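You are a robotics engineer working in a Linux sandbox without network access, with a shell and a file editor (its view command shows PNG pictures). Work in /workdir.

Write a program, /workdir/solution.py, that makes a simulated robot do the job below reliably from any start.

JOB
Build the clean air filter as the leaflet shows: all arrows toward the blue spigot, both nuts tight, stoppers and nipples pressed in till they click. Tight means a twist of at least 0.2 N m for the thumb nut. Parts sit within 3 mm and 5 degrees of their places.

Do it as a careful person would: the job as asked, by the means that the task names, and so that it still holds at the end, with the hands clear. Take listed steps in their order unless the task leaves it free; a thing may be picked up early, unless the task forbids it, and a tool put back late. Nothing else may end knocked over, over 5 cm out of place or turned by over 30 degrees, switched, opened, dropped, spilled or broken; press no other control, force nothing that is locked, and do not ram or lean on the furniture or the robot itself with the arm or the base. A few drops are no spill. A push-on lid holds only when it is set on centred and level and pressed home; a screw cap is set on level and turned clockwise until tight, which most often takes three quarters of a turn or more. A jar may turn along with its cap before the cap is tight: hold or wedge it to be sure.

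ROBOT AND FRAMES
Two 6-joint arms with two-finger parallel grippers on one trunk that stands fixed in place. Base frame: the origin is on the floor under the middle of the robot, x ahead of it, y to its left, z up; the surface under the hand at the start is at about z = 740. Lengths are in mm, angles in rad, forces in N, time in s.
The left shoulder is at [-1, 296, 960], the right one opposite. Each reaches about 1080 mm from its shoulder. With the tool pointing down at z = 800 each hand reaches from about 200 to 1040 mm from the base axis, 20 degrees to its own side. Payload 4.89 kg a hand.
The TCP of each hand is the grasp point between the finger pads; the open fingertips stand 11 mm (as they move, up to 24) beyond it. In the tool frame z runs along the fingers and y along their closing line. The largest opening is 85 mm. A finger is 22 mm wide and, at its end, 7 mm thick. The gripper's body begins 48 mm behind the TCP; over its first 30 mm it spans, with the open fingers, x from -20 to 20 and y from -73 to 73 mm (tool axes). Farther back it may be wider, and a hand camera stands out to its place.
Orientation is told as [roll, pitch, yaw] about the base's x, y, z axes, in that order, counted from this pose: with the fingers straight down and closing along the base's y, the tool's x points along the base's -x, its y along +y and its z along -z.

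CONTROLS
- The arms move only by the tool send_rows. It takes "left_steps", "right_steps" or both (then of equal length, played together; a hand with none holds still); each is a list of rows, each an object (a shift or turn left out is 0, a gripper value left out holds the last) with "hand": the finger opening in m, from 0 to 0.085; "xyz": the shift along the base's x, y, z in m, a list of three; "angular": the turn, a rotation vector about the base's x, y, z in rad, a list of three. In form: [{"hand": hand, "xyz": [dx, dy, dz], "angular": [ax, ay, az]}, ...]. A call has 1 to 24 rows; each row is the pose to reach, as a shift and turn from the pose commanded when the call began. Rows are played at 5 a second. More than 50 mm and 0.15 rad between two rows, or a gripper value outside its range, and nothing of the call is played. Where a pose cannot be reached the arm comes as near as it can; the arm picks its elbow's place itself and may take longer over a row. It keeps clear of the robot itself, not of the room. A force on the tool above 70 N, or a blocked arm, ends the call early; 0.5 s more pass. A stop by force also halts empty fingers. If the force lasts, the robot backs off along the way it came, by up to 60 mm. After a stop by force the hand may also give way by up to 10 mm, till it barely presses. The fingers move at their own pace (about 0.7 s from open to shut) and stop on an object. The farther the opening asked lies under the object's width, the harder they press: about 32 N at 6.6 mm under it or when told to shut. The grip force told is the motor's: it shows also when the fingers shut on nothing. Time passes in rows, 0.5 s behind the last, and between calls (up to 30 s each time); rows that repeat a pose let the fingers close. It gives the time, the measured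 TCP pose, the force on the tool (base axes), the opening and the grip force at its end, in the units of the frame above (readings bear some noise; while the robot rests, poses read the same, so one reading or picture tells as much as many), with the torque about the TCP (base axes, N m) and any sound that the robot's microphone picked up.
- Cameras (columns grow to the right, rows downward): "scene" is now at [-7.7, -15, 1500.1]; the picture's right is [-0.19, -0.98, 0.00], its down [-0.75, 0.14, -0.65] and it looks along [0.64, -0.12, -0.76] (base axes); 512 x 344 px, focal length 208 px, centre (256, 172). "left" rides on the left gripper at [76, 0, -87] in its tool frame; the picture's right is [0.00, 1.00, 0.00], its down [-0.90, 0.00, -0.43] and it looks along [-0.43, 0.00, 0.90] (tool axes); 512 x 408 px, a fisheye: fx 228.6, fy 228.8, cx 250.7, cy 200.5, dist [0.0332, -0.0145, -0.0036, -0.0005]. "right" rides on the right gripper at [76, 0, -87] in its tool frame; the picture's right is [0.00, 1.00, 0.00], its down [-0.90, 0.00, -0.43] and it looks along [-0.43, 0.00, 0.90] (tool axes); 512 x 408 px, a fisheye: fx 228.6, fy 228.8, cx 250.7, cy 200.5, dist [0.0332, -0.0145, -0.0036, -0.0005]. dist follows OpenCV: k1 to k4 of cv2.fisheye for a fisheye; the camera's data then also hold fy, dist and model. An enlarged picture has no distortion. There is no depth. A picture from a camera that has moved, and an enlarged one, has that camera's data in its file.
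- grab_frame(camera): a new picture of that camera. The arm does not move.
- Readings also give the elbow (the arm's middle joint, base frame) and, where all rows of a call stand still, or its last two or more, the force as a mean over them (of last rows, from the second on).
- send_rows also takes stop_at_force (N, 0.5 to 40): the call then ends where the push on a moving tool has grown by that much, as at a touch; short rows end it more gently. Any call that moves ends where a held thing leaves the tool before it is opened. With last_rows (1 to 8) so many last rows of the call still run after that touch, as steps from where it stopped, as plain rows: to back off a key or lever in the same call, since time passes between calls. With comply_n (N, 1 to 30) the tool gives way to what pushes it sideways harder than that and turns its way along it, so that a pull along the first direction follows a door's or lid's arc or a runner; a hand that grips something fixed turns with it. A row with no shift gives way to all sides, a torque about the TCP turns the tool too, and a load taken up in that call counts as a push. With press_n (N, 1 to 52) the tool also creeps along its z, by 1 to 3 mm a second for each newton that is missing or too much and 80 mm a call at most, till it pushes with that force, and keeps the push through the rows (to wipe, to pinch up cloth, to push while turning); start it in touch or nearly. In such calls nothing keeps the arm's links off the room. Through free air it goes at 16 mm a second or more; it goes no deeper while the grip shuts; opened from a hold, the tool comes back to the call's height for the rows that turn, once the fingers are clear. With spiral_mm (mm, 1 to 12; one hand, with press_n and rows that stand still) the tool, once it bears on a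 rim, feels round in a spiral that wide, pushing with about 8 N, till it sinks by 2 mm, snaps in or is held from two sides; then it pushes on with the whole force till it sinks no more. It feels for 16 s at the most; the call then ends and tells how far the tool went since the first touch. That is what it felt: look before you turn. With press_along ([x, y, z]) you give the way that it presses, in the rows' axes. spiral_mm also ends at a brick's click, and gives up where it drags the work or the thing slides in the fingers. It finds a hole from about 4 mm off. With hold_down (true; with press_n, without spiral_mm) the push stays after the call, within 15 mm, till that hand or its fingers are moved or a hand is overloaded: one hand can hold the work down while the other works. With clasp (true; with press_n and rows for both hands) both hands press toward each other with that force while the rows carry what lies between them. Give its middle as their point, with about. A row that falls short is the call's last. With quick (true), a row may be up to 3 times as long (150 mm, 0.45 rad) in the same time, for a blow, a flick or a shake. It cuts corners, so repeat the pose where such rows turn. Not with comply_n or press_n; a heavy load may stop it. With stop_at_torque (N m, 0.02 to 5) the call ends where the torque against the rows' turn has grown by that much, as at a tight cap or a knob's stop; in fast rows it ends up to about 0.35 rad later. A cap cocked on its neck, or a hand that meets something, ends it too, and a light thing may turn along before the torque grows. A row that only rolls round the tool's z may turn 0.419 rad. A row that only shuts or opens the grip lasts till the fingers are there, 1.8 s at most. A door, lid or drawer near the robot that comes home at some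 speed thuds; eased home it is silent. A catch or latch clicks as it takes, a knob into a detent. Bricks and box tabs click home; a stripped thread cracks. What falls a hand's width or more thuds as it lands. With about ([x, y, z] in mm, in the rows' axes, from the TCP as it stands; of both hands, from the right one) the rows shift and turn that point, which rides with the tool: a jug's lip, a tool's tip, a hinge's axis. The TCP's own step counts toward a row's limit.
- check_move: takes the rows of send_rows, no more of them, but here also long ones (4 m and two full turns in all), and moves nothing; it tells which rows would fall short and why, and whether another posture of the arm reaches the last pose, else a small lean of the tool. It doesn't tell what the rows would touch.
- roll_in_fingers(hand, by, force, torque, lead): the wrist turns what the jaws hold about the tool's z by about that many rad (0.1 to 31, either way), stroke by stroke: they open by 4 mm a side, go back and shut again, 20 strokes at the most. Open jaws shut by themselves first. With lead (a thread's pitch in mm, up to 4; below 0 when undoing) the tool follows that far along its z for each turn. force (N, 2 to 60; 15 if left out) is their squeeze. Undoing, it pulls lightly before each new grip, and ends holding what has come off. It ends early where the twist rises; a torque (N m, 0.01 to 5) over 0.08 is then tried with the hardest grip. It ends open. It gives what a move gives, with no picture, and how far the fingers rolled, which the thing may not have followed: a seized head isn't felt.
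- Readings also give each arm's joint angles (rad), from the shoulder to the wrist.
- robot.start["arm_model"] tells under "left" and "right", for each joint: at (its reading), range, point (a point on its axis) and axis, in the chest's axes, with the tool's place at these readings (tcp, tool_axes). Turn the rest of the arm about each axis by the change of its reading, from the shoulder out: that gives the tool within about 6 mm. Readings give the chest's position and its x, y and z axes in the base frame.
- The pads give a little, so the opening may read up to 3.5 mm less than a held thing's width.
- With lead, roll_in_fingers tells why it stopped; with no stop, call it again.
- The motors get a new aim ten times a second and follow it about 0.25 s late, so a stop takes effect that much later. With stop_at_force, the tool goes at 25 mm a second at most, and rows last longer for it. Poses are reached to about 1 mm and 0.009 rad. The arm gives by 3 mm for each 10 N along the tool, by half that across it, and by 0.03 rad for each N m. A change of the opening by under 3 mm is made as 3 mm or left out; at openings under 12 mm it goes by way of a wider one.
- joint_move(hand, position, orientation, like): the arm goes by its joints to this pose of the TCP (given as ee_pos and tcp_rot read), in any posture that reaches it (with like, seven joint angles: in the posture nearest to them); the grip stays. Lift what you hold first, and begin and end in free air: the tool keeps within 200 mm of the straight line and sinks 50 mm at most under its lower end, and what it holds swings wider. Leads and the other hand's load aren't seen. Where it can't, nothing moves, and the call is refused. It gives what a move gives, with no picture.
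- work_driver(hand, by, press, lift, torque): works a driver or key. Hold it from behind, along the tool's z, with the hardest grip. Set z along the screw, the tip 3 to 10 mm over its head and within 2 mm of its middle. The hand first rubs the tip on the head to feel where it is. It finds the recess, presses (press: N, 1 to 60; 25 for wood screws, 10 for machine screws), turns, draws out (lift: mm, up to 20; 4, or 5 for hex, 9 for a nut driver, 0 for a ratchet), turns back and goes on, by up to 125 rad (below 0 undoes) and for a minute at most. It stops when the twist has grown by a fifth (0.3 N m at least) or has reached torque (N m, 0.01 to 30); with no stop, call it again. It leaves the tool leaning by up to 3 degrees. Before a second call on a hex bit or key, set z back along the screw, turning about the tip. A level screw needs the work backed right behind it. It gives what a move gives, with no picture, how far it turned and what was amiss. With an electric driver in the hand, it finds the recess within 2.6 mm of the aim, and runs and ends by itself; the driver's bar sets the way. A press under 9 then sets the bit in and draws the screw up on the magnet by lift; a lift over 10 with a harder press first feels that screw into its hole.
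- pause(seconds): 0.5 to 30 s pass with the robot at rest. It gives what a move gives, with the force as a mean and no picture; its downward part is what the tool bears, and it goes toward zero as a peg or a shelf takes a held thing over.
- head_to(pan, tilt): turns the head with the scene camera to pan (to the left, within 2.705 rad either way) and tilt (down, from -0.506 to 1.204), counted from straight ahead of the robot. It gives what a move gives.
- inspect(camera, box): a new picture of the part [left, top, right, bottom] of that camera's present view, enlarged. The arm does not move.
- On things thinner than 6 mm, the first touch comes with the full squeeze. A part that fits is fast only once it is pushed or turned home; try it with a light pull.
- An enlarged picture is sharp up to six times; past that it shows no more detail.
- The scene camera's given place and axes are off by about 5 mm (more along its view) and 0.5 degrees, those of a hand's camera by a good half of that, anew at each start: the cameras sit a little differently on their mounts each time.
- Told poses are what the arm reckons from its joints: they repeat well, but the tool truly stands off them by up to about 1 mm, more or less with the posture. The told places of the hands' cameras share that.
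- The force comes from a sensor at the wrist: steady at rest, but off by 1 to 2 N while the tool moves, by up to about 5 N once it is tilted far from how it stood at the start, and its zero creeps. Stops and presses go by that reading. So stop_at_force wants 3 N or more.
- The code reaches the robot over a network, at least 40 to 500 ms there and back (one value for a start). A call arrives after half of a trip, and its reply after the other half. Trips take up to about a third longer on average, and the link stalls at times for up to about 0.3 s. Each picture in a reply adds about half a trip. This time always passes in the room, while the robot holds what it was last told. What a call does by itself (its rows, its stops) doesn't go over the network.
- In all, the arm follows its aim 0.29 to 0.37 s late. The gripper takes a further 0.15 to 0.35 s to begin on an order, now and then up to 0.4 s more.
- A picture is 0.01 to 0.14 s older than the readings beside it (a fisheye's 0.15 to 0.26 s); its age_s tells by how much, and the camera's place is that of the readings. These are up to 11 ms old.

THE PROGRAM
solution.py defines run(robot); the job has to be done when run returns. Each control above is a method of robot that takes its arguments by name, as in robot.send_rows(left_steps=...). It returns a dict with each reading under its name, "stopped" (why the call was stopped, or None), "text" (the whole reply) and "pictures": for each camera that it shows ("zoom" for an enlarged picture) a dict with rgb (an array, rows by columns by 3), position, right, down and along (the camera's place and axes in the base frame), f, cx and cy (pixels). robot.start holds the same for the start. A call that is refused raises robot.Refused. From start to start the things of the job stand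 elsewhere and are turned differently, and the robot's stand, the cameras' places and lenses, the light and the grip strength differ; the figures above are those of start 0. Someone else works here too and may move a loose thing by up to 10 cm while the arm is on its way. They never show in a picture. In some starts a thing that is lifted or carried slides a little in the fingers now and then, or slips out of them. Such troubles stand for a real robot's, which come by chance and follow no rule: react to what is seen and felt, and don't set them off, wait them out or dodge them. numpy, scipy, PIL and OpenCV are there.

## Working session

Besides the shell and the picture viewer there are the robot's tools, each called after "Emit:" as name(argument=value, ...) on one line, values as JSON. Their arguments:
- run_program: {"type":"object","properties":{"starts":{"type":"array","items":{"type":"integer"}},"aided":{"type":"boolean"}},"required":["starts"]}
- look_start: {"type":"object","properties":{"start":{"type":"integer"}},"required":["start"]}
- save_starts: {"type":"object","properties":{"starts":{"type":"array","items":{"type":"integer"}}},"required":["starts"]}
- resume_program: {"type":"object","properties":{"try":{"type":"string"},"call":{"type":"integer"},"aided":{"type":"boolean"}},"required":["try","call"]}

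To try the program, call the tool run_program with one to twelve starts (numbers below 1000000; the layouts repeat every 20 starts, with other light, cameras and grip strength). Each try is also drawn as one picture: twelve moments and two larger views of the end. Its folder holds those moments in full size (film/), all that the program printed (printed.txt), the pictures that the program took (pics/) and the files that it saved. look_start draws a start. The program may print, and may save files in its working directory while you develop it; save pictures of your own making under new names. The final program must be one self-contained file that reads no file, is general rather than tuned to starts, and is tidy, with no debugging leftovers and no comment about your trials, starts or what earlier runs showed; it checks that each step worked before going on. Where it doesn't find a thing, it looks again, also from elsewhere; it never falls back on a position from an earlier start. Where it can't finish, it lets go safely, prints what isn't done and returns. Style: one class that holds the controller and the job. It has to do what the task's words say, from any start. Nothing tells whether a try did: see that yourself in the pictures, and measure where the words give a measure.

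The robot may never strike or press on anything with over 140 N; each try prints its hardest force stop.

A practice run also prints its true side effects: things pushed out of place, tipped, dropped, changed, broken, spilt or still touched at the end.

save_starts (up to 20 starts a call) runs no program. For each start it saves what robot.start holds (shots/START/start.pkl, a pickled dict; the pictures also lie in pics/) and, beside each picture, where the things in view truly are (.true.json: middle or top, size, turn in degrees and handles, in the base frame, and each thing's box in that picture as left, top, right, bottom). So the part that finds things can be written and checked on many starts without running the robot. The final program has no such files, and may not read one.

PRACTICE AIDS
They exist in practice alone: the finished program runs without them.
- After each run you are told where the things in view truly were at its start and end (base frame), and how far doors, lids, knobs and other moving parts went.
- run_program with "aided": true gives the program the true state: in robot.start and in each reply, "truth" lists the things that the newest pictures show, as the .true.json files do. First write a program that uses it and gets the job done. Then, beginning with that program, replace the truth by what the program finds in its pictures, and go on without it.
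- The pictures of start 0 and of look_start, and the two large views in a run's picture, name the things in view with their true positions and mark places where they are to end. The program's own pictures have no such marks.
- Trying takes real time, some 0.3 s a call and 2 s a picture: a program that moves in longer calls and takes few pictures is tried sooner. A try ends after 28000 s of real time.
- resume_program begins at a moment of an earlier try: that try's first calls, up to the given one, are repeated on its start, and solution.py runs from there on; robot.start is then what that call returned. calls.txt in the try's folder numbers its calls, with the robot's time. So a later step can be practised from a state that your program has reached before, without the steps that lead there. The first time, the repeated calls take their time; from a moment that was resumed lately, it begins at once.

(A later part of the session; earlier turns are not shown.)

```bash
cd /workdir && grep -H "insert \(cartridge\|cover\|nut\)" runs/01[345]_*/log.txt | awk '$6>1.5' | cut -c1-170; grep -H "roll nut" runs/01[45]_*/log.txt | awk '{print $6}' | sort -n | tr '\n' ' '
```

```text
runs/013_start202/log.txt:  [26] #61 t143 insert cartridge -1.09 d [ 0.84  0.07 -1.09] r [-0.23  0.09  0.25] F [2.5, -0.9, 4.9] z 812.7
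runs/013_start202/log.txt:  [30] #76 t170 insert cartridge -0.86 d [ 0.64 -0.28 -0.86] r [-0.1  -0.04 -0.21] F [0.2, 0.3, 6.2] z 813.6
runs/013_start202/log.txt:  [34] #95 t214 insert cartridge -0.14 d [ 0.08 -0.17 -0.14] r [ 0.29 -0.08  0.45] F [1.3, 0.2, 1.4] z 812.1
runs/013_start202/log.txt:  [38] #113 t256 insert cartridge -0.98 d [ 0.54 -0.61 -0.98] r [0.08 0.35 0.12] F [-0.1, 0.4, 6.2] z 813.3
runs/013_start202/log.txt:  [42] #132 t294 insert cartridge -1.15 d [ 0.47 -0.05 -1.15] r [ 0.26 -0.31 -0.02] F [0.7, 0.6, 1.5] z 812.9
runs/013_start202/log.txt:  [46] #149 t326 insert cartridge -0.61 d [ 0.59  0.43 -0.61] r [-0.07 -0.19 -0.14] F [1.3, 0.3, 1.2] z 813.4
runs/013_start202/log.txt:  [50] #168 t366 insert cartridge 0.48 d [-0.22  0.81  0.48] r [-0.33  0.16 -0.19] F [-1.2, 0.5, 1.4] z 810.4
runs/013_start202/log.txt:  [54] #184 t397 insert cartridge 0.22 d [ 0.46 -0.03  0.22] r [ 0.18 -0.22  0.29] F [0.1, 0.2, 0.5] z 813.1
runs/013_start202/log.txt:  [58] #199 t423 insert cover 0.20 d [-0.01  0.63  0.2 ] r [-0.01 -0.06 -0.25] F [0.5, 0.2, -2.0] z 844.7
runs/013_start202/log.txt:  [62] #217 t454 insert nut -0.67 d [-0.38  0.94 -0.67] r [-0.15  0.18  0.25] F [0.3, 0.3, 0.2] z 853.6
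runs/013_start202/log.txt:  [66] #235 t650 insert nut -0.36 d [-0.15  0.07 -0.36] r [ 0.08  0.22 -0.1 ] F [0.8, 0.5, 0.7] z 853.1
runs/013_start203/log.txt:  [25] #65 t158 insert cartridge -0.03 d [-0.29 -0.77 -0.03] r [-0.03  0.12 -0.07] F [-2.5, -0.3, 1.2] z 810.6
runs/013_start203/log.txt:  [29] #82 t196 insert cartridge -1.23 d [ 0.46 -0.04 -1.23] r [ 0.22  0.34 -0.1 ] F [-0.6, 0.3, 6.7] z 813.0
runs/013_start203/log.txt:  [33] #97 t224 insert cartridge -0.69 d [ 0.21 -0.42 -0.69] r [0.04 0.21 0.06] F [-0.5, 0.4, 6.5] z 813.2
runs/013_start203/log.txt:  [37] #116 t256 insert cartridge -1.42 d [ 0.21 -0.08 -1.42] r [0.06 0.22 0.07] F [-0.3, 0.4, 4.8] z 813.6
runs/013_start203/log.txt:  [41] #133 t292 insert cartridge -0.72 d [ 1.   -0.43 -0.72] r [ 0.02  0.27 -0.09] F [-0.4, 0.8, 1.5] z 812.5
runs/013_start203/log.txt:  [45] #149 t322 insert cartridge -0.96 d [ 0.37 -0.54 -0.96] r [ 0.2  -0.05 -0.03] F [1.7, -0.2, 6.4] z 812.5
runs/013_start203/log.txt:  [49] #165 t354 insert cartridge -0.86 d [ 0.77  0.   -0.86] r [-0.04  0.2   0.21] F [-0.8, 0.4, 6.7] z 813.4
runs/013_start203/log.txt:  [53] #181 t388 insert cartridge -1.24 d [ 0.43 -0.04 -1.24] r [0.03 0.29 0.16] F [-0.8, 0.6, 5.6] z 813.0
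runs/013_start203/log.txt:  [57] #197 t416 insert cover 0.47 d [ 0.84 -0.28  0.47] r [ 0.23 -0.18  0.08] F [0.0, -0.3, -1.2] z 843.7
runs/013_start203/log.txt:  [61] #212 t446 insert nut -0.41 d [-0.41  0.   -0.41] r [ 0.12 -0.17 -0.06] F [0.4, -0.2, 0.0] z 853.1
runs/013_start204/log.txt:  [27] #74 t166 insert cartridge -1.01 d [ 0.7   0.06 -1.01] r [-0.18  0.51  0.39] F [-0.2, -1.0, 4.8] z 812.7
runs/013_start204/log.txt:  [31] #89 t196 insert cartridge -1.36 d [ 0.72  0.31 -1.36] r [-0.3   0.18  0.4 ] F [-0.4, -1.0, 5.7] z 813.1
runs/013_start204/log.txt:  [35] #104 t224 insert cartridge -1.48 d [ 0.5   0.35 -1.48] r [-0.07  0.1   0.38] F [-0.4, -0.9, 3.2] z 813.0
runs/013_start204/log.txt:  [39] #120 t253 insert cartridge -1.35 d [ 0.26 -0.08 -1.35] r [ 0.11  0.19 -0.06] F [-2.3, -0.9, 5.5] z 813.4
runs/013_start204/log.txt:  [45] #150 t309 insert cartridge -1.96 d [ 0.14  0.55 -1.96] r [ 0.01  0.02 -0.03] F [-0.4, -0.7, 4.0] z 812.3
runs/013_start204/log.txt:  [49] #167 t346 insert cartridge -1.07 d [ 0.52 -0.14 -1.07] r [0.09 0.14 0.12] F [-0.5, 0.2, 5.4] z 812.6
runs/013_start204/log.txt:  [53] #183 t381 insert cartridge -1.67 d [ 0.5   0.23 -1.67] r [0.21 0.15 0.27] F [-0.2, -0.3, 5.1] z 812.7
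runs/013_start204/log.txt:  [57] #200 t413 insert cartridge -1.24 d [ 0.39  0.46 -1.24] r [-0.11  0.28 -0.38] F [-0.2, -0.5, 0.5] z 813.0
runs/013_start204/log.txt:  [61] #216 t441 insert cover -0.46 d [-0.03  0.14 -0.46] r [-0.09  0.37 -0.11] F [-0.5, 0.3, -1.6] z 843.4
runs/013_start204/log.txt:  [65] #234 t475 insert nut -0.32 d [ 0.32  1.08 -0.32] r [ 0.01 -0.16  0.14] F [-0.5, -1.2, -0.1] z 853.2
runs/013_start204/log.txt:  [71] #268 t739 insert nut -0.11 d [-0.12  0.3  -0.11] r [-0.23  0.12  0.2 ] F [0.7, -0.7, 0.1] z 852.9
runs/013_start205/log.txt:  [25] #60 t132 insert cartridge -0.96 d [ 0.47 -0.08 -0.96] r [ 0.12 -0.14  0.13] F [0.4, -0.9, 5.3] z 813.1
runs/013_start205/log.txt:  [29] #75 t156 insert cartridge -0.60 d [ 0.25 -0.01 -0.6 ] r [0.23 0.26 0.23] F [-0.9, -1.0, 6.3] z 812.8
runs/013_start205/log.txt:  [33] #96 t195 insert cartridge -1.24 d [ 0.76  0.28 -1.24] r [ 0.23 -0.28  0.19] F [-1.0, -0.7, 1.7] z 811.1
runs/013_start205/log.txt:  [37] #115 t232 insert cartridge -1.07 d [ 0.24  0.54 -1.07] r [-0.04 -0.23  0.36] F [0.8, -0.4, 0.5] z 813.7
runs/013_start205/log.txt:  [41] #132 t258 insert cartridge -1.50 d [ 0.69 -0.17 -1.5 ] r [ 0.06 -0.12  0.26] F [1.0, 0.2, 1.0] z 813.0
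runs/013_start205/log.txt:  [45] #148 t285 insert cartridge -1.49 d [ 0.49  0.21 -1.49] r [-0.2   0.23 -0.26] F [-0.8, -1.1, 4.8] z 812.8
runs/013_start205/log.txt:  [49] #163 t314 insert cartridge -1.75 d [ 0.87 -0.09 -1.75] r [0.08 0.24 0.32] F [1.5, 0.1, 4.4] z 812.6
runs/013_start205/log.txt:  [55] #194 t379 insert cartridge -1.31 d [ 0.63 -0.32 -1.31] r [ 0.14 -0.05  0.13] F [-0.9, 0.1, 5.3] z 812.9
runs/013_start205/log.txt:  [59] #209 t402 insert cover -0.36 d [-0.11  0.05 -0.36] r [ 0.01 -0.34 -0.4 ] F [0.0, -0.1, -2.5] z 844.1
runs/013_start205/log.txt:  [63] #225 t428 insert nut -0.70 d [ 0.02  0.41 -0.7 ] r [ 0.21 -0.19  0.25] F [-0.1, 0.4, 0.6] z 852.7
runs/013_start205/log.txt:  [67] #243 t618 insert nut -1.22 d [ 0.03 -0.2  -1.22] r [ 0.    0.   -0.22] F [-0.9, 0.2, 0.3] z 852.8
runs/013_start208/log.txt:  [26] #63 t156 insert cartridge -1.40 d [ 0.89 -0.32 -1.4 ] r [-0.12 -0.01 -0.13] F [-0.6, 0.4, 6.9] z 813.3
runs/013_start208/log.txt:  [30] #81 t190 insert cartridge -0.92 d [ 0.55 -0.17 -0.92] r [-0.1   0.24  0.07] F [0.3, 0.3, 6.8] z 813.0
runs/013_start208/log.txt:  [36] #112 t260 insert cartridge -0.79 d [ 0.66  0.29 -0.79] r [-0.02  0.34  0.36] F [-0.7, -0.8, 5.7] z 813.3
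runs/013_start208/log.txt:  [40] #128 t297 insert cartridge -1.24 d [ 0.63 -0.21 -1.24] r [ 0.13  0.12 -0.02] F [0.1, 0.4, 6.6] z 813.2
runs/013_start208/log.txt:  [44] #145 t337 insert cartridge -1.38 d [-0.02  0.29 -1.38] r [ 0.18 -0.1  -0.04] F [-0.6, -0.3, 4.2] z 812.7
runs/013_start208/log.txt:  [48] #161 t369 insert cartridge -0.46 d [-0.06  0.53 -0.46] r [ 0.24  0.15 -0.  ] F [-0.9, -0.3, 1.1] z 813.2
runs/013_start208/log.txt:  [54] #196 t439 insert cartridge -0.81 d [ 0.27  0.34 -0.81] r [ 0.09 -0.31 -0.41] F [0.1, -0.9, 0.5] z 813.0
runs/013_start208/log.txt:  [58] #215 t474 insert cartridge -1.16 d [ 0.43  0.19 -1.16] r [ 0.    0.12 -0.08] F [-1.1, -0.4, 4.3] z 813.8
runs/013_start208/log.txt:  [62] #232 t506 insert cover -0.05 d [-0.04  0.16 -0.05] r [-0.02 -0.25 -0.18] F [-0.4, -0.9, -1.8] z 843.8
runs/013_start208/log.txt:  [66] #251 t539 insert nut -0.51 d [-0.34  0.89 -0.51] r [-0.48 -0.18 -0.02] F [-1.0, 0.2, -0.3] z 853.5
runs/013_start208/log.txt:  [72] #285 t794 insert nut -0.80 d [-0.07  0.08 -0.8 ] r [ 0.23 -0.4  -0.43] F [-0.6, -0.5, -0.8] z 853.3
runs/013_start212/log.txt:  [25] #58 t140 insert cartridge -1.13 d [ 0.72 -0.17 -1.13] r [ 0.29  0.21 -0.14] F [0.4, -0.7, 2.7] z 812.6
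runs/013_start212/log.txt:  [29] #73 t169 insert cartridge -0.90 d [ 0.68  0.35 -0.9 ] r [0.02 0.19 0.06] F [0.7, -0.9, 5.7] z 812.4
runs/013_start212/log.txt:  [33] #88 t198 insert cartridge -1.57 d [ 0.85  0.05 -1.57] r [-0.06  0.26  0.07] F [-0.1, 0.0, 2.1] z 812.5
runs/013_start212/log.txt:  [37] #106 t231 insert cartridge -1.55 d [ 0.89  0.47 -1.55] r [0.05 0.58 0.24] F [-0.7, -0.8, 7.0] z 812.5
runs/013_start212/log.txt:  [41] #122 t258 insert cartridge -1.37 d [ 0.94  0.06 -1.37] r [-0.26  0.18 -0.13] F [0.8, -0.9, 1.7] z 812.6
runs/013_start212/log.txt:  [45] #139 t288 insert cartridge -1.78 d [ 0.72  0.42 -1.78] r [-0.29  0.14  0.16] F [0.2, -1.0, 5.1] z 812.7
runs/013_start212/log.txt:  [49] #156 t317 insert cartridge -1.28 d [ 0.6   0.18 -1.28] r [-0.35  0.04  0.05] F [0.4, -0.4, 2.1] z 813.3
runs/013_start212/log.txt:  [53] #172 t345 insert cartridge -1.41 d [ 0.62  0.58 -1.41] r [-0.08  0.05  0.3 ] F [0.3, -1.5, 2.2] z 813.5
runs/013_start212/log.txt:  [57] #189 t376 insert cover -0.20 d [-0.13  0.26 -0.2 ] r [0.16 0.02 0.14] F [0.8, 0.2, -1.2] z 843.4
runs/013_start212/log.txt:  [61] #205 t405 insert nut 1.52 d [-0.39  0.6   1.52] r [ 0.38  0.14 -0.03] F [-0.5, -0.5, 0.9] z 853.5
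runs/013_start212/log.txt:  [65] #225 t592 insert nut -0.49 d [-0.21  0.49 -0.49] r [0.02 0.11 0.2 ] F [0.0, -0.4, 1.1] z 853.5
runs/013_start215/log.txt:  [26] #61 t148 insert cartridge -1.47 d [ 0.31  0.15 -1.47] r [0.03 0.28 0.25] F [0.4, -0.2, 4.2] z 813.0
runs/013_start215/log.txt:  [32] #95 t229 insert cartridge -1.57 d [ 0.05  0.5  -1.57] r [-0.07  0.27 -0.25] F [2.4, -0.7, 5.8] z 813.3
runs/013_start215/log.txt:  [36] #112 t260 insert cartridge -1.31 d [ 0.51  0.47 -1.31] r [-0.1   0.49  0.02] F [-0.2, -0.6, 5.4] z 813.2
runs/013_start215/log.txt:  [40] #130 t298 insert cartridge -1.22 d [ 0.36 -0.   -1.22] r [ 0.07 -0.11 -0.1 ] F [-0.5, 0.1, 3.9] z 813.6
runs/013_start215/log.txt:  [44] #152 t344 insert cartridge -1.20 d [ 0.4   0.05 -1.2 ] r [-0.04  0.09 -0.4 ] F [0.6, -0.8, 6.2] z 812.2
runs/013_start215/log.txt:  [48] #169 t373 insert cartridge -0.30 d [-0.14  0.25 -0.3 ] r [-0.18  0.02  0.19] F [0.9, 0.4, 1.9] z 813.1
runs/013_start215/log.txt:  [52] #186 t404 insert cartridge 0.19 d [-0.04  0.15  0.19] r [-0.19 -0.11 -0.03] F [0.5, -0.7, 0.7] z 813.0
runs/013_start215/log.txt:  [56] #201 t433 insert cartridge -1.40 d [ 0.72  0.05 -1.4 ] r [-0.3   0.1   0.08] F [-0.8, -0.5, 5.6] z 813.4
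runs/013_start215/log.txt:  [60] #219 t464 insert cover 0.18 d [-0.12  0.16  0.18] r [-0.12 -0.35 -0.01] F [0.2, -0.7, -1.5] z 844.2
runs/013_start215/log.txt:  [64] #237 t496 insert nut -0.55 d [-0.22  0.62 -0.55] r [-0.27  0.15  0.31] F [-0.3, -0.3, 0.6] z 852.9
runs/013_start215/log.txt:  [136] #411 t1205 insert nut 9.28 d [0.19 0.02 9.28] r [ 0.11 -0.02 -0.03] F [0.3, -0.3, 0.2] z 862.5
runs/013_start215/log.txt:  [138] #418 t1214 insert nut 9.02 d [-0.15 -0.11  9.02] r [-0.13 -0.09  0.12] F [0.2, -0.5, 0.4] z 862.4
runs/013_start215/log.txt:  [140] #426 t1224 insert nut 9.59 d [ 0.13 -0.05  9.59] r [-0.13 -0.09 -0.01] F [0.4, -0.7, 0.7] z 862.6
runs/013_start215/log.txt:  [142] #432 t1231 insert nut 9.37 d [0.06 0.02 9.37] r [-0.13 -0.09 -0.03] F [0.4, -0.6, 0.3] z 862.4
runs/013_start215/log.txt:  [144] #438 t1239 insert nut 9.33 d [0.64 0.11 9.33] r [ 0.11 -0.02  0.  ] F [0.1, -0.1, 0.4] z 862.5
runs/013_start215/log.txt:  [146] #446 t1249 insert nut 9.93 d [ 0.39 -0.31  9.93] r [ 0.   -0.   -0.15] F [0.0, -0.6, 0.6] z 862.6
runs/013_start215/log.txt:  [152] #471 t1297 insert nut 9.05 d [ 0.54 -0.44  9.05] r [ 0.07  0.09 -0.08] F [0.2, -0.4, 1.1] z 862.2
runs/013_start215/log.txt:  [154] #479 t1307 insert nut 9.50 d [0.2 0.  9.5] r [ 0.09 -0.07 -0.06] F [0.5, -0.8, 0.2] z 862.2
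runs/013_start215/log.txt:  [156] #485 t1314 insert nut 9.10 d [-0.07 -0.26  9.1 ] r [ 0.09 -0.07 -0.07] F [0.4, -0.3, 0.4] z 862.2
runs/013_start215/log.txt:  [158] #493 t1324 insert nut 9.92 d [0.26 0.21 9.92] r [ 0.04  0.04 -0.07] F [0.6, -1.4, 1.4] z 862.2
runs/013_start215/log.txt:  [160] #499 t1332 insert nut 9.00 d [0.13 0.09 9.  ] r [ 0.25 -0.06 -0.19] F [0.1, -0.5, 0.9] z 862.1
runs/013_start215/log.txt:  [162] #507 t1342 insert nut 9.63 d [ 0.06 -0.44  9.63] r [-0.07 -0.17 -0.05] F [0.4, -0.4, 0.9] z 862.0
runs/013_start215/log.txt:  [168] #533 t1394 insert nut 9.04 d [-0.41  0.09  9.04] r [ 0.23 -0.2   0.22] F [0.3, -0.4, 0.9] z 863.0
runs/013_start215/log.txt:  [170] #540 t1403 insert nut 9.06 d [ 0.28 -0.01  9.06] r [0.15 0.07 0.26] F [0.7, -0.8, 1.5] z 863.0
runs/013_start215/log.txt:  [172] #547 t1412 insert nut 9.19 d [-0.14  0.26  9.19] r [-0.24 -0.34  0.12] F [0.8, -1.1, 0.7] z 863.1
runs/013_start215/log.txt:  [174] #555 t1422 insert nut 9.33 d [-0.09  0.01  9.33] r [ 0.16 -0.06  0.13] F [0.7, -1.2, 1.4] z 863.0
runs/013_start215/log.txt:  [176] #563 t1432 insert nut 9.34 d [-0.07  0.27  9.34] r [0.15 0.07 0.07] F [0.7, -1.0, 0.8] z 862.8
runs/013_start215/log.txt:  [178] #571 t1442 insert nut 9.28 d [ 0.03 -0.06  9.28] r [ 0.11 -0.04  0.07] F [0.8, -0.6, 1.0] z 862.8
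runs/013_start215/log.txt:  [184] #595 t1487 insert nut 9.40 d [-0.17 -0.2   9.4 ] r [ 0.1  -0.22  0.05] F [0.8, -1.0, 0.8] z 862.3
runs/013_start215/log.txt:  [186] #602 t1495 insert nut 8.93 d [-0.24 -0.47  8.93] r [-0.02 -0.05  0.07] F [0.9, -0.9, 0.3] z 862.1
runs/013_start215/log.txt:  [188] #608 t1503 insert nut 8.81 d [ 0.26 -0.15  8.81] r [-0.05  0.2   0.05] F [0.8, -1.2, 0.8] z 862.4
runs/013_start215/log.txt:  [190] #614 t1510 insert nut 8.92 d [0.31 0.09 8.92] r [-0.11  0.04  0.05] F [0.7, -1.2, 0.7] z 862.3
runs/013_start215/log.txt:  [192] #622 t1520 insert nut 8.99 d [-0.63 -0.53  8.99] r [0.04 0.11 0.24] F [0.9, -0.9, 1.1] z 862.0
runs/013_start215/log.txt:  [194] #628 t1528 insert nut 8.85 d [0.02 0.02 8.85] r [0.04 0.11 0.3 ] F [0.9, -0.9, 0.5] z 862.4
runs/013_start215/log.txt:  [200] #651 t1572 insert nut 9.22 d [ 0.45 -0.03  9.22] r [-0.15 -0.07  0.09] F [0.8, -0.9, 0.4] z 863.0
runs/013_start215/log.txt:  [202] #657 t1580 insert nut 9.23 d [ 0.3  -0.39  9.23] r [-0.2  -0.23  0.11] F [1.0, -0.7, 0.4] z 862.9
runs/013_start215/log.txt:  [204] #663 t1587 insert nut 9.26 d [0.54 0.01 9.26] r [ 0.27 -0.1   0.03] F [1.2, -0.8, 0.1] z 862.9
runs/013_start215/log.txt:  [206] #669 t1594 insert nut 9.27 d [0.26 0.01 9.27] r [-0.2  -0.05  0.03] F [1.4, -1.0, 0.3] z 863.1
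runs/013_start215/log.txt:  [208] #675 t1602 insert nut 9.12 d [-0.35 -0.13  9.12] r [ 0.16 -0.06  0.1 ] F [1.0, -1.1, 0.2] z 862.9
runs/013_start215/log.txt:  [210] #682 t1611 insert nut 9.08 d [ 0.41 -0.2   9.08] r [0.17 0.12 0.02] F [1.0, -0.6, 0.9] z 863.0
runs/013_start215/log.txt:  [216] #708 t1658 insert nut 8.34 d [ 0.16 -0.53  8.34] r [ 0.16 -0.06 -0.3 ] F [0.9, -0.8, 0.7] z 863.0
runs/013_start215/log.txt:  [218] #715 t1667 insert nut 9.03 d [ 0.26 -0.43  9.03] r [-0.03  0.25  0.22] F [0.6, -0.7, 0.6] z 863.1
runs/013_start215/log.txt:  [220] #722 t1676 insert nut 9.09 d [ 0.   -0.53  9.09] r [0.04 0.11 0.24] F [0.6, -1.1, 0.9] z 863.0
runs/013_start215/log.txt:  [222] #730 t1686 insert nut 8.70 d [ 0.35 -0.01  8.7 ] r [-0.04 -0.11 -0.32] F [0.5, -0.6, 0.6] z 863.0
runs/013_start215/log.txt:  [224] #737 t1695 insert nut 9.05 d [-0.06 -0.1   9.05] r [-0.35  0.37  0.08] F [0.8, -1.4, 0.9] z 863.1
runs/013_start215/log.txt:  [226] #743 t1702 insert nut 8.99 d [0.24 0.16 8.99] r [ 0.09 -0.09  0.19] F [0.7, -0.7, 0.7] z 863.0
runs/013_start215/log.txt:  [232] #767 t1747 insert nut 9.08 d [0.43 0.02 9.08] r [-0.08 -0.22  0.27] F [0.9, -1.0, 0.4] z 862.8
runs/013_start215/log.txt:  [234] #773 t1755 insert nut 9.06 d [-0.09 -0.42  9.06] r [-0.11  0.04 -0.18] F [0.4, -1.2, 0.4] z 862.9
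< truncated lines 114-310 >
...artridge -1.40 d [ 0.61 -0.28 -1.4 ] r [ 0.06  0.25 -0.26] F [-0.3, -0.5, 5.6] z 812.5
runs/015_start401/log.txt:  [56] #197 t402 insert cartridge -1.86 d [-0.43 -0.54 -1.86] r [-0.09 -0.11  0.02] F [-4.3, 2.0, 4.7] z 814.9
runs/015_start401/log.txt:  [60] #213 t432 insert cover 4.77 d [ 0.61 -0.05  4.77] r [ 0.08  0.26 -0.17] F [-0.7, -0.7, -0.3] z 849.3
runs/015_start401/log.txt:  [62] #220 t442 insert cover -0.20 d [-0.32  0.4  -0.2 ] r [-0.1  -0.12 -0.05] F [0.3, -0.7, -1.4] z 849.5
runs/015_start401/log.txt:  [71] #251 t503 insert nut -0.38 d [-0.21 -0.27 -0.38] r [-0.38  0.14 -0.04] F [0.2, -0.8, 1.0] z 853.0
runs/015_start401/log.txt:  [75] #271 t705 insert nut 0.27 d [ 0.09 -0.07  0.27] r [-0.03  0.4  -0.28] F [0.3, -0.2, 0.8] z 853.2
runs/015_start402/log.txt:  [26] #62 t142 insert cartridge -1.47 d [ 0.73 -0.15 -1.47] r [ 0.05 -0.02 -0.03] F [2.4, 0.1, 6.2] z 812.6
runs/015_start402/log.txt:  [30] #79 t169 insert cartridge -1.23 d [ 0.49  0.14 -1.23] r [-0.04  0.02  0.15] F [2.9, -0.7, 6.0] z 813.2
runs/015_start402/log.txt:  [34] #97 t211 insert cartridge -0.28 d [-0.71 -0.09 -0.28] r [ 0.38 -0.06  0.19] F [-1.0, 0.9, 1.4] z 811.0
runs/015_start402/log.txt:  [38] #117 t254 insert cartridge -1.35 d [ 0.42  0.08 -1.35] r [0.07 0.07 0.11] F [1.5, -0.2, 5.2] z 813.2
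runs/015_start402/log.txt:  [42] #136 t290 insert cartridge -1.29 d [ 0.74  0.23 -1.29] r [-0.11  0.06 -0.02] F [0.4, 0.0, 5.3] z 813.1
runs/015_start402/log.txt:  [46] #151 t318 insert cartridge -1.55 d [ 0.89 -0.03 -1.55] r [-0.03 -0.1  -0.38] F [0.0, 0.5, 5.1] z 812.8
runs/015_start402/log.txt:  [52] #182 t377 insert cartridge -1.83 d [ 0.49  0.24 -1.83] r [-0.04  0.09 -0.1 ] F [1.8, 0.6, 1.1] z 813.4
runs/015_start402/log.txt:  [56] #201 t410 insert cartridge -1.68 d [ 0.79  0.13 -1.68] r [0.04 0.04 0.29] F [0.1, 0.4, 4.3] z 813.1
runs/015_start402/log.txt:  [60] #218 t437 insert cover 0.19 d [ 0.24 -0.21  0.19] r [-0.01 -0.01  0.07] F [0.6, 0.4, -2.0] z 844.3
runs/015_start402/log.txt:  [64] #233 t463 insert nut 0.03 d [-0.39  0.01  0.03] r [ 0.29  0.01 -0.38] F [0.7, 0.4, 0.4] z 853.3
runs/015_start402/log.txt:  [75] #276 t708 insert nut -0.07 d [ 0.07 -0.1  -0.07] r [-0.12  0.17  0.29] F [0.6, 0.0, 1.3] z 853.2
runs/015_start403/log.txt:  [25] #63 t150 insert cartridge -0.52 d [ 0.18  0.14 -0.52] r [-0.13  0.19 -0.03] F [0.5, 0.5, 0.8] z 810.6
runs/015_start403/log.txt:  [29] #80 t187 insert cartridge -1.42 d [ 1.33  0.14 -1.42] r [-0.02  0.39 -0.09] F [-1.1, 0.1, 6.5] z 813.5
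runs/015_start403/log.txt:  [33] #97 t217 insert cartridge -0.89 d [ 0.39 -0.34 -0.89] r [-0.04  0.22 -0.09] F [-0.7, 0.3, 5.9] z 813.2
runs/015_start403/log.txt:  [47] #141 t314 insert cartridge -1.37 d [ 0.48  0.74 -1.37] r [-0.03  0.13  0.02] F [-0.6, -0.6, 6.9] z 813.6
runs/015_start403/log.txt:  [51] #159 t345 insert cartridge -1.60 d [ 0.61  0.21 -1.6 ] r [-0.12  0.46 -0.16] F [-1.0, 0.1, 5.5] z 813.0
runs/015_start403/log.txt:  [55] #176 t376 insert cartridge -1.07 d [ 0.33  0.31 -1.07] r [-0.15 -0.19 -0.22] F [1.5, -0.2, 4.7] z 813.9
runs/015_start403/log.txt:  [59] #193 t408 insert cartridge -0.54 d [-0.22 -0.46 -0.54] r [ 0.08 -0.21  0.24] F [-0.9, 0.8, 1.0] z 812.9
runs/015_start403/log.txt:  [63] #211 t444 insert cartridge -1.42 d [ 0.76 -0.32 -1.42] r [0.08 0.19 0.11] F [2.5, 1.9, 5.9] z 813.1
runs/015_start403/log.txt:  [67] #226 t471 insert cover -0.35 d [-0.04 -0.53 -0.35] r [ 0.12 -0.05  0.01] F [0.1, -0.5, -1.9] z 844.1
runs/015_start403/log.txt:  [71] #243 t500 insert nut -0.36 d [ 0.45  0.13 -0.36] r [-0.11  0.35 -0.13] F [-0.2, 0.2, 0.4] z 853.8
runs/015_start403/log.txt:  [75] #263 t708 insert nut 0.28 d [ 0.33 -0.37  0.28] r [ 0.13 -0.11  0.16] F [-0.9, 0.5, 1.7] z 853.4
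runs/015_start405/log.txt:  [25] #61 t139 insert cartridge -0.85 d [ 0.44  0.35 -0.85] r [ 0.07  0.12 -0.03] F [1.4, 0.1, 0.9] z 812.9
runs/015_start405/log.txt:  [29] #76 t164 insert cartridge -0.12 d [ 0.08  0.06 -0.12] r [-0.04  0.08  0.1 ] F [-0.1, -0.1, 0.8] z 812.6
runs/015_start405/log.txt:  [33] #95 t203 insert cartridge -0.07 d [ 0.86  0.12 -0.07] r [ 0.04 -0.5   0.14] F [-1.3, -0.6, 0.4] z 811.9
runs/015_start405/log.txt:  [37] #112 t239 insert cartridge -1.13 d [ 0.39  0.14 -1.13] r [ 0.28  0.03 -0.25] F [0.4, -0.2, 1.5] z 813.2
runs/015_start405/log.txt:  [41] #130 t268 insert cartridge -0.10 d [-0.    0.35 -0.1 ] r [ 0.09  0.16 -0.35] F [0.3, 0.2, 2.0] z 813.0
runs/015_start405/log.txt:  [45] #145 t296 insert cartridge -0.68 d [ 0.32 -0.25 -0.68] r [ 0.18  0.31 -0.03] F [-1.4, -0.5, 6.6] z 812.6
runs/015_start405/log.txt:  [49] #161 t327 insert cartridge -0.83 d [ 0.8   0.01 -0.83] r [0.09 0.15 0.  ] F [-0.4, -0.5, 6.8] z 813.0
runs/015_start405/log.txt:  [71] #247 t540 insert cartridge -1.16 d [ 0.44  0.1  -1.16] r [ 0.16  0.04 -0.13] F [-0.3, -0.2, 1.7] z 812.2
runs/015_start405/log.txt:  [75] #264 t567 insert cover -0.25 d [ 0.06  0.86 -0.25] r [ 0.02 -0.35 -0.27] F [0.2, -0.3, -1.7] z 844.4
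runs/015_start405/log.txt:  [79] #283 t599 insert nut 0.38 d [-0.03 -0.06  0.38] r [-0.23 -0.17  0.37] F [-0.2, -0.7, 0.6] z 853.3
runs/015_start405/log.txt:  [88] #320 t824 insert nut 0.26 d [0.67 0.09 0.26] r [0.29 0.16 0.22] F [0.7, -0.6, 1.2] z 853.1
runs/015_start406/log.txt:  [27] #76 t188 insert cartridge -1.17 d [ 0.55  0.04 -1.17] r [-0.06  0.19  0.03] F [-0.3, -0.4, 5.5] z 813.5
runs/015_start406/log.txt:  [36] #109 t255 insert cartridge -0.96 d [ 0.15 -0.   -0.96] r [ 0.27  0.05 -0.2 ] F [-0.5, -0.4, 5.5] z 812.5
runs/015_start406/log.txt:  [40] #126 t291 insert cartridge -0.91 d [ 0.19  0.39 -0.91] r [-0.25 -0.12 -0.24] F [0.6, 0.2, 0.6] z 812.3
runs/015_start406/log.txt:  [44] #143 t332 insert cartridge -0.61 d [ 0.21 -0.34 -0.61] r [ 0.17 -0.08 -0.06] F [-0.1, 0.5, 5.6] z 814.0
runs/015_start406/log.txt:  [48] #160 t375 insert cartridge 0.63 d [0.36 0.02 0.63] r [-0.08 -0.42  0.17] F [0.4, 0.3, 1.3] z 818.3
runs/015_start406/log.txt:  [52] #178 t410 insert cartridge -1.37 d [ 0.72  0.13 -1.37] r [-0.09  0.24  0.03] F [-0.2, 0.4, 5.3] z 812.6
runs/015_start406/log.txt:  [56] #195 t444 insert cartridge -1.51 d [ 0.51 -0.07 -1.51] r [-0.11  0.1   0.34] F [-1.3, 0.0, 6.1] z 812.9
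runs/015_start406/log.txt:  [60] #212 t479 insert cartridge -1.01 d [ 0.53 -0.13 -1.01] r [-0.04 -0.01 -0.14] F [-0.8, 0.5, 5.7] z 813.5
runs/015_start406/log.txt:  [64] #231 t514 insert cover -0.08 d [ 0.3  -0.56 -0.08] r [ 0.05 -0.11 -0.26] F [-0.2, 0.4, -1.5] z 843.5
runs/015_start406/log.txt:  [68] #248 t546 insert nut -0.26 d [-0.05  0.56 -0.26] r [-0.    0.17 -0.04] F [0.4, 1.6, -0.1] z 853.5
runs/015_start406/log.txt:  [77] #283 t775 insert nut -0.12 d [-0.57  0.24 -0.12] r [ 0.12  0.23 -0.02] F [0.8, 0.5, -0.1] z 852.9
runs/015_start408/log.txt:  [26] #66 t138 insert cartridge -1.05 d [ 0.45  0.04 -1.05] r [-0.47  0.11 -0.  ] F [1.6, -0.7, 5.3] z 813.2
runs/015_start408/log.txt:  [30] #81 t162 insert cartridge -0.84 d [ 0.42  0.14 -0.84] r [-0.41  0.14 -0.31] F [-0.3, 1.3, 6.0] z 812.5
runs/015_start408/log.txt:  [36] #113 t225 insert cartridge -1.98 d [ 0.78  0.04 -1.98] r [ 0.01  0.07 -0.01] F [0.5, -0.4, 4.0] z 813.3
runs/015_start408/log.txt:  [55] #184 t394 insert cartridge -0.39 d [-0.05 -0.63 -0.39] r [-0.13 -0.26  0.04] F [0.0, 0.4, 1.4] z 813.3
runs/015_start408/log.txt:  [59] #206 t438 insert cartridge -1.84 d [ 0.18 -0.35 -1.84] r [ 0.   -0.01  0.31] F [0.1, 0.2, 4.1] z 812.7
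runs/015_start408/log.txt:  [63] #223 t465 insert cartridge -1.18 d [ 0.29 -0.44 -1.18] r [ 0.03 -0.28 -0.25] F [0.5, -0.2, 1.0] z 813.3
runs/015_start408/log.txt:  [69] #254 t518 insert cartridge -1.92 d [ 0.42 -0.02 -1.92] r [-0.14 -0.02  0.11] F [3.8, -0.3, 4.1] z 813.2
runs/015_start408/log.txt:  [73] #269 t544 insert cartridge -1.90 d [ 0.56 -0.49 -1.9 ] r [-0.03  0.4   0.01] F [-0.6, -2.8, 4.9] z 813.0
runs/015_start408/log.txt:  [77] #284 t568 insert cover -0.42 d [-0.17  0.11 -0.42] r [ 0.11 -0.22  0.02] F [0.5, 0.5, -1.4] z 844.3
runs/015_start408/log.txt:  [81] #299 t591 insert nut -0.47 d [ 0.24 -0.45 -0.47] r [ 0.37  0.14 -0.13] F [1.1, 0.1, 0.8] z 853.0
runs/015_start408/log.txt:  [99] #390 t931 insert nut -0.41 d [-0.26 -0.4  -0.41] r [ 0.08 -0.21 -0.08] F [-0.2, -0.4, 0.1] z 853.5
runs/015_start412/log.txt:  [25] #60 t136 insert cartridge -0.91 d [ 0.8   0.04 -0.91] r [-0.08  0.25  0.11] F [1.1, -0.4, 5.6] z 811.7
runs/015_start412/log.txt:  [46] #118 t256 insert cartridge -1.04 d [ 0.83 -0.04 -1.04] r [-0.47  0.18  0.17] F [0.2, 0.3, 4.6] z 812.4
runs/015_start412/log.txt:  [50] #134 t288 insert cartridge -1.66 d [ 0.28 -0.39 -1.66] r [0.23 0.06 0.19] F [-0.5, 0.0, 5.1] z 813.5
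runs/015_start412/log.txt:  [54] #153 t322 insert cartridge -1.56 d [ 0.78 -0.17 -1.56] r [0.19 0.13 0.32] F [-0.1, -0.7, 1.0] z 812.8
runs/015_start412/log.txt:  [58] #172 t350 insert cartridge -1.37 d [ 0.35 -0.23 -1.37] r [-0.13  0.22 -0.13] F [0.0, 0.2, 0.3] z 813.4
runs/015_start412/log.txt:  [62] #187 t376 insert cartridge -1.46 d [ 0.68  0.5  -1.46] r [ 0.01 -0.09  0.02] F [-0.3, -0.1, 4.1] z 813.5
runs/015_start412/log.txt:  [66] #203 t402 insert cartridge -1.43 d [ 0.45 -0.15 -1.43] r [-0.1   0.12 -0.11] F [0.3, 0.0, -0.3] z 813.0
runs/015_start412/log.txt:  [70] #220 t430 insert cartridge -1.23 d [ 0.1  -0.12 -1.23] r [-0.06  0.01 -0.12] F [-0.4, -0.3, 0.2] z 812.8
runs/015_start412/log.txt:  [74] #238 t468 insert cover -0.35 d [ 0.3  -0.34 -0.35] r [ 0.   -0.06  0.25] F [-0.6, -0.2, 0.8] z 843.9
runs/015_start412/log.txt:  [78] #255 t494 insert nut -0.23 d [ 0.37 -0.57 -0.23] r [-0.02 -0.42  0.5 ] F [0.4, -0.3, 0.8] z 853.7
runs/015_start412/log.txt:  [82] #278 t693 insert nut 0.13 d [0.19 0.25 0.13] r [-0.22  0.18  0.  ] F [-0.7, 0.3, -0.1] z 852.8
runs/015_start415/log.txt:  [24] #57 t124 insert cartridge -1.45 d [ 0.45  0.08 -1.45] r [-0.03  0.21  0.2 ] F [0.3, -0.7, 6.0] z 812.9
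runs/015_start415/log.txt:  [30] #91 t200 insert cartridge -1.31 d [ 0.25  0.14 -1.31] r [-0.11  0.14  0.18] F [0.0, -0.2, 5.7] z 813.3
runs/015_start415/log.txt:  [34] #107 t226 insert cartridge -0.85 d [ 0.44  0.28 -0.85] r [ 0.19 -0.27  0.44] F [-0.1, -0.4, 5.0] z 813.6
runs/015_start415/log.txt:  [38] #127 t264 insert cartridge -1.51 d [ 0.36 -0.38 -1.51] r [-0.03 -0.12 -0.05] F [-1.2, -1.5, 5.2] z 812.8
runs/015_start415/log.txt:  [42] #145 t301 insert cartridge 2.02 d [-0.09  0.54  2.02] r [ 0.14 -0.34  0.05] F [-0.2, 0.0, 0.6] z 813.6
runs/015_start415/log.txt:  [46] #160 t324 insert cartridge -0.94 d [ 0.4  -0.02 -0.94] r [ 0.11  0.02 -0.3 ] F [-0.9, -0.2, 6.4] z 813.2
runs/015_start415/log.txt:  [50] #175 t349 insert cartridge -1.17 d [ 0.4   0.09 -1.17] r [0.11 0.01 0.31] F [-0.2, -0.1, 6.9] z 813.2
runs/015_start415/log.txt:  [54] #190 t377 insert cartridge -0.09 d [ 0.24  0.23 -0.09] r [-0.16 -0.03 -0.09] F [0.1, -0.1, 1.1] z 812.9
runs/015_start415/log.txt:  [58] #209 t406 insert cover 0.05 d [-0.19  0.64  0.05] r [-0.12  0.03 -0.01] F [-0.2, -0.2, -1.9] z 843.9
runs/015_start415/log.txt:  [67] #239 t458 insert nut 3.51 d [-0.04 -0.33  3.51] r [ 0.16  0.01 -0.07] F [0.0, -0.5, 0.4] z 856.7
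runs/015_start415/log.txt:  [69] #245 t464 insert nut 0.60 d [-0.04 -0.21  0.6 ] r [-0.11 -0.13 -0.11] F [-0.2, -0.6, 0.1] z 857.3
runs/015_start415/log.txt:  [78] #274 t676 insert nut 0.33 d [-0.65  0.12  0.33] r [ 0.17 -0.19  0.04] F [0.5, -0.1, 0.7] z 852.9
runs/015_start416/log.txt:  [26] #63 t146 insert cartridge -1.73 d [ 0.12 -0.08 -1.73] r [-0.06 -0.05  0.05] F [-0.2, -1.2, 3.9] z 812.8
runs/015_start416/log.txt:  [30] #78 t175 insert cartridge -1.44 d [ 0.44 -0.15 -1.44] r [0.31 0.17 0.28] F [-0.2, -0.9, 4.7] z 813.1
runs/015_start416/log.txt:  [34] #95 t207 insert cartridge -1.78 d [ 0.51 -0.11 -1.78] r [0.19 0.02 0.17] F [2.8, -2.4, 4.6] z 812.9
runs/015_start416/log.txt:  [38] #110 t236 insert cartridge -2.09 d [ 0.8   0.07 -2.09] r [ 0.01  0.37 -0.09] F [0.2, -0.3, 4.6] z 812.8
runs/015_start416/log.txt:  [42] #127 t266 insert cartridge -1.08 d [ 0.48 -0.08 -1.08] r [-0.   -0.14 -0.03] F [0.3, -0.6, 5.6] z 812.1
runs/015_start416/log.txt:  [46] #142 t295 insert cartridge -1.41 d [ 0.66  0.18 -1.41] r [0.04 0.38 0.11] F [0.3, -0.2, 4.4] z 812.9
runs/015_start416/log.txt:  [50] #160 t329 insert cartridge -1.13 d [ 0.08 -0.25 -1.13] r [ 0.33  0.04 -0.08] F [0.6, 0.0, 1.7] z 813.2
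runs/015_start416/log.txt:  [54] #177 t361 insert cartridge -2.62 d [ 0.36 -0.53 -2.62] r [ 0.1   0.51 -0.37] F [-1.0, -0.5, 5.6] z 811.7
runs/015_start416/log.txt:  [58] #192 t387 insert cover -0.25 d [ 0.62  0.38 -0.25] r [ 0.11 -0.09  0.15] F [0.8, -0.3, -0.9] z 843.8
runs/015_start416/log.txt:  [81] #275 t565 insert nut -0.72 d [ 0.11 -0.33 -0.72] r [-0.    0.23 -0.29] F [0.8, -0.3, 1.6] z 852.9
runs/015_start416/log.txt:  [85] #293 t754 insert nut -0.09 d [-0.01 -0.33 -0.09] r [0.23 0.17 0.04] F [1.6, -0.4, 1.1] z 852.6
runs/015_start418/log.txt:  [26] #63 t149 insert cartridge -0.75 d [-0.58 -0.39 -0.75] r [ 0.27 -0.05 -0.27] F [-4.1, 0.4, 0.8] z 813.9
runs/015_start418/log.txt:  [30] #81 t182 insert cartridge -0.71 d [ 0.4  -0.36 -0.71] r [0.14 0.03 0.34] F [0.3, 0.6, 5.7] z 813.5
runs/015_start418/log.txt:  [34] #99 t221 insert cartridge 58.93 d [ 0.1   0.48 58.93] r [-0.07 -0.24 -0.12] F [0.8, -0.3, 2.8] z 870.6
runs/015_start418/log.txt:  [36] #105 t231 insert cartridge -2.10 d [ 0.28 -0.14 -2.1 ] r [ 0.03  0.32 -0.06] F [-0.5, 0.8, 5.7] z 812.2
runs/015_start418/log.txt:  [40] #123 t264 insert cartridge -1.18 d [ 0.33 -0.23 -1.18] r [-0.06 -0.02  0.12] F [0.8, 0.1, 2.3] z 814.2
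runs/015_start418/log.txt:  [61] #201 t465 insert cartridge -1.14 d [ 0.52 -0.23 -1.14] r [ 0.28  0.36 -0.05] F [0.8, -1.2, 4.9] z 812.6
runs/015_start418/log.txt:  [65] #216 t498 insert cartridge -1.14 d [ 0.57 -0.34 -1.14] r [-0.04  0.16 -0.06] F [-0.4, -0.4, 5.6] z 813.3
runs/015_start418/log.txt:  [84] #283 t664 insert cartridge -1.82 d [ 0.56 -0.2  -1.82] r [-0.12  0.11 -0.2 ] F [1.0, 0.2, 5.3] z 812.8
runs/015_start418/log.txt:  [90] #315 t737 insert cartridge -1.60 d [ 0.38  0.04 -1.6 ] r [-0.25 -0.23 -0.35] F [2.2, 0.2, 4.6] z 814.0
runs/015_start418/log.txt:  [94] #331 t766 insert cover -0.33 d [ 0.36  0.02 -0.33] r [ 0.05  0.24 -0.21] F [0.4, 1.0, -2.2] z 844.3
runs/015_start418/log.txt:  [108] #380 t872 insert nut 0.01 d [-0.49 -0.03  0.01] r [-0.17  0.37 -0.13] F [-3.5, 1.8, 0.3] z 853.3
runs/015_start418/log.txt:  [112] #399 t1071 insert nut 0.38 d [-0.18 -0.13  0.38] r [ 0.17 -0.29 -0.17] F [0.3, 1.1, 1.5] z 852.6
nut nut nut nut nut nut nut nut nut nut nut nut nut nut nut nut nut nut nut nut nut nut nut nut nut nut nut nut nut nut nut nut nut nut nut nut nut nut nut nut nut nut nut nut nut nut nut nut nut nut nut nut nut nut nut nut nut nut nut nut nut nut nut nut nut nut nut nut nut nut nut nut nut nut nut nut nut nut nut nut nut nut nut nut nut nut nut nut nut nut nut nut nut nut nut nut nut nut nut nut nut nut nut nut nut nut nut nut nut nut nut nut nut nut nut nut nut nut nut nut nut nut nut nut nut nut nut nut nut nut nut nut nut nut nut nut 
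```

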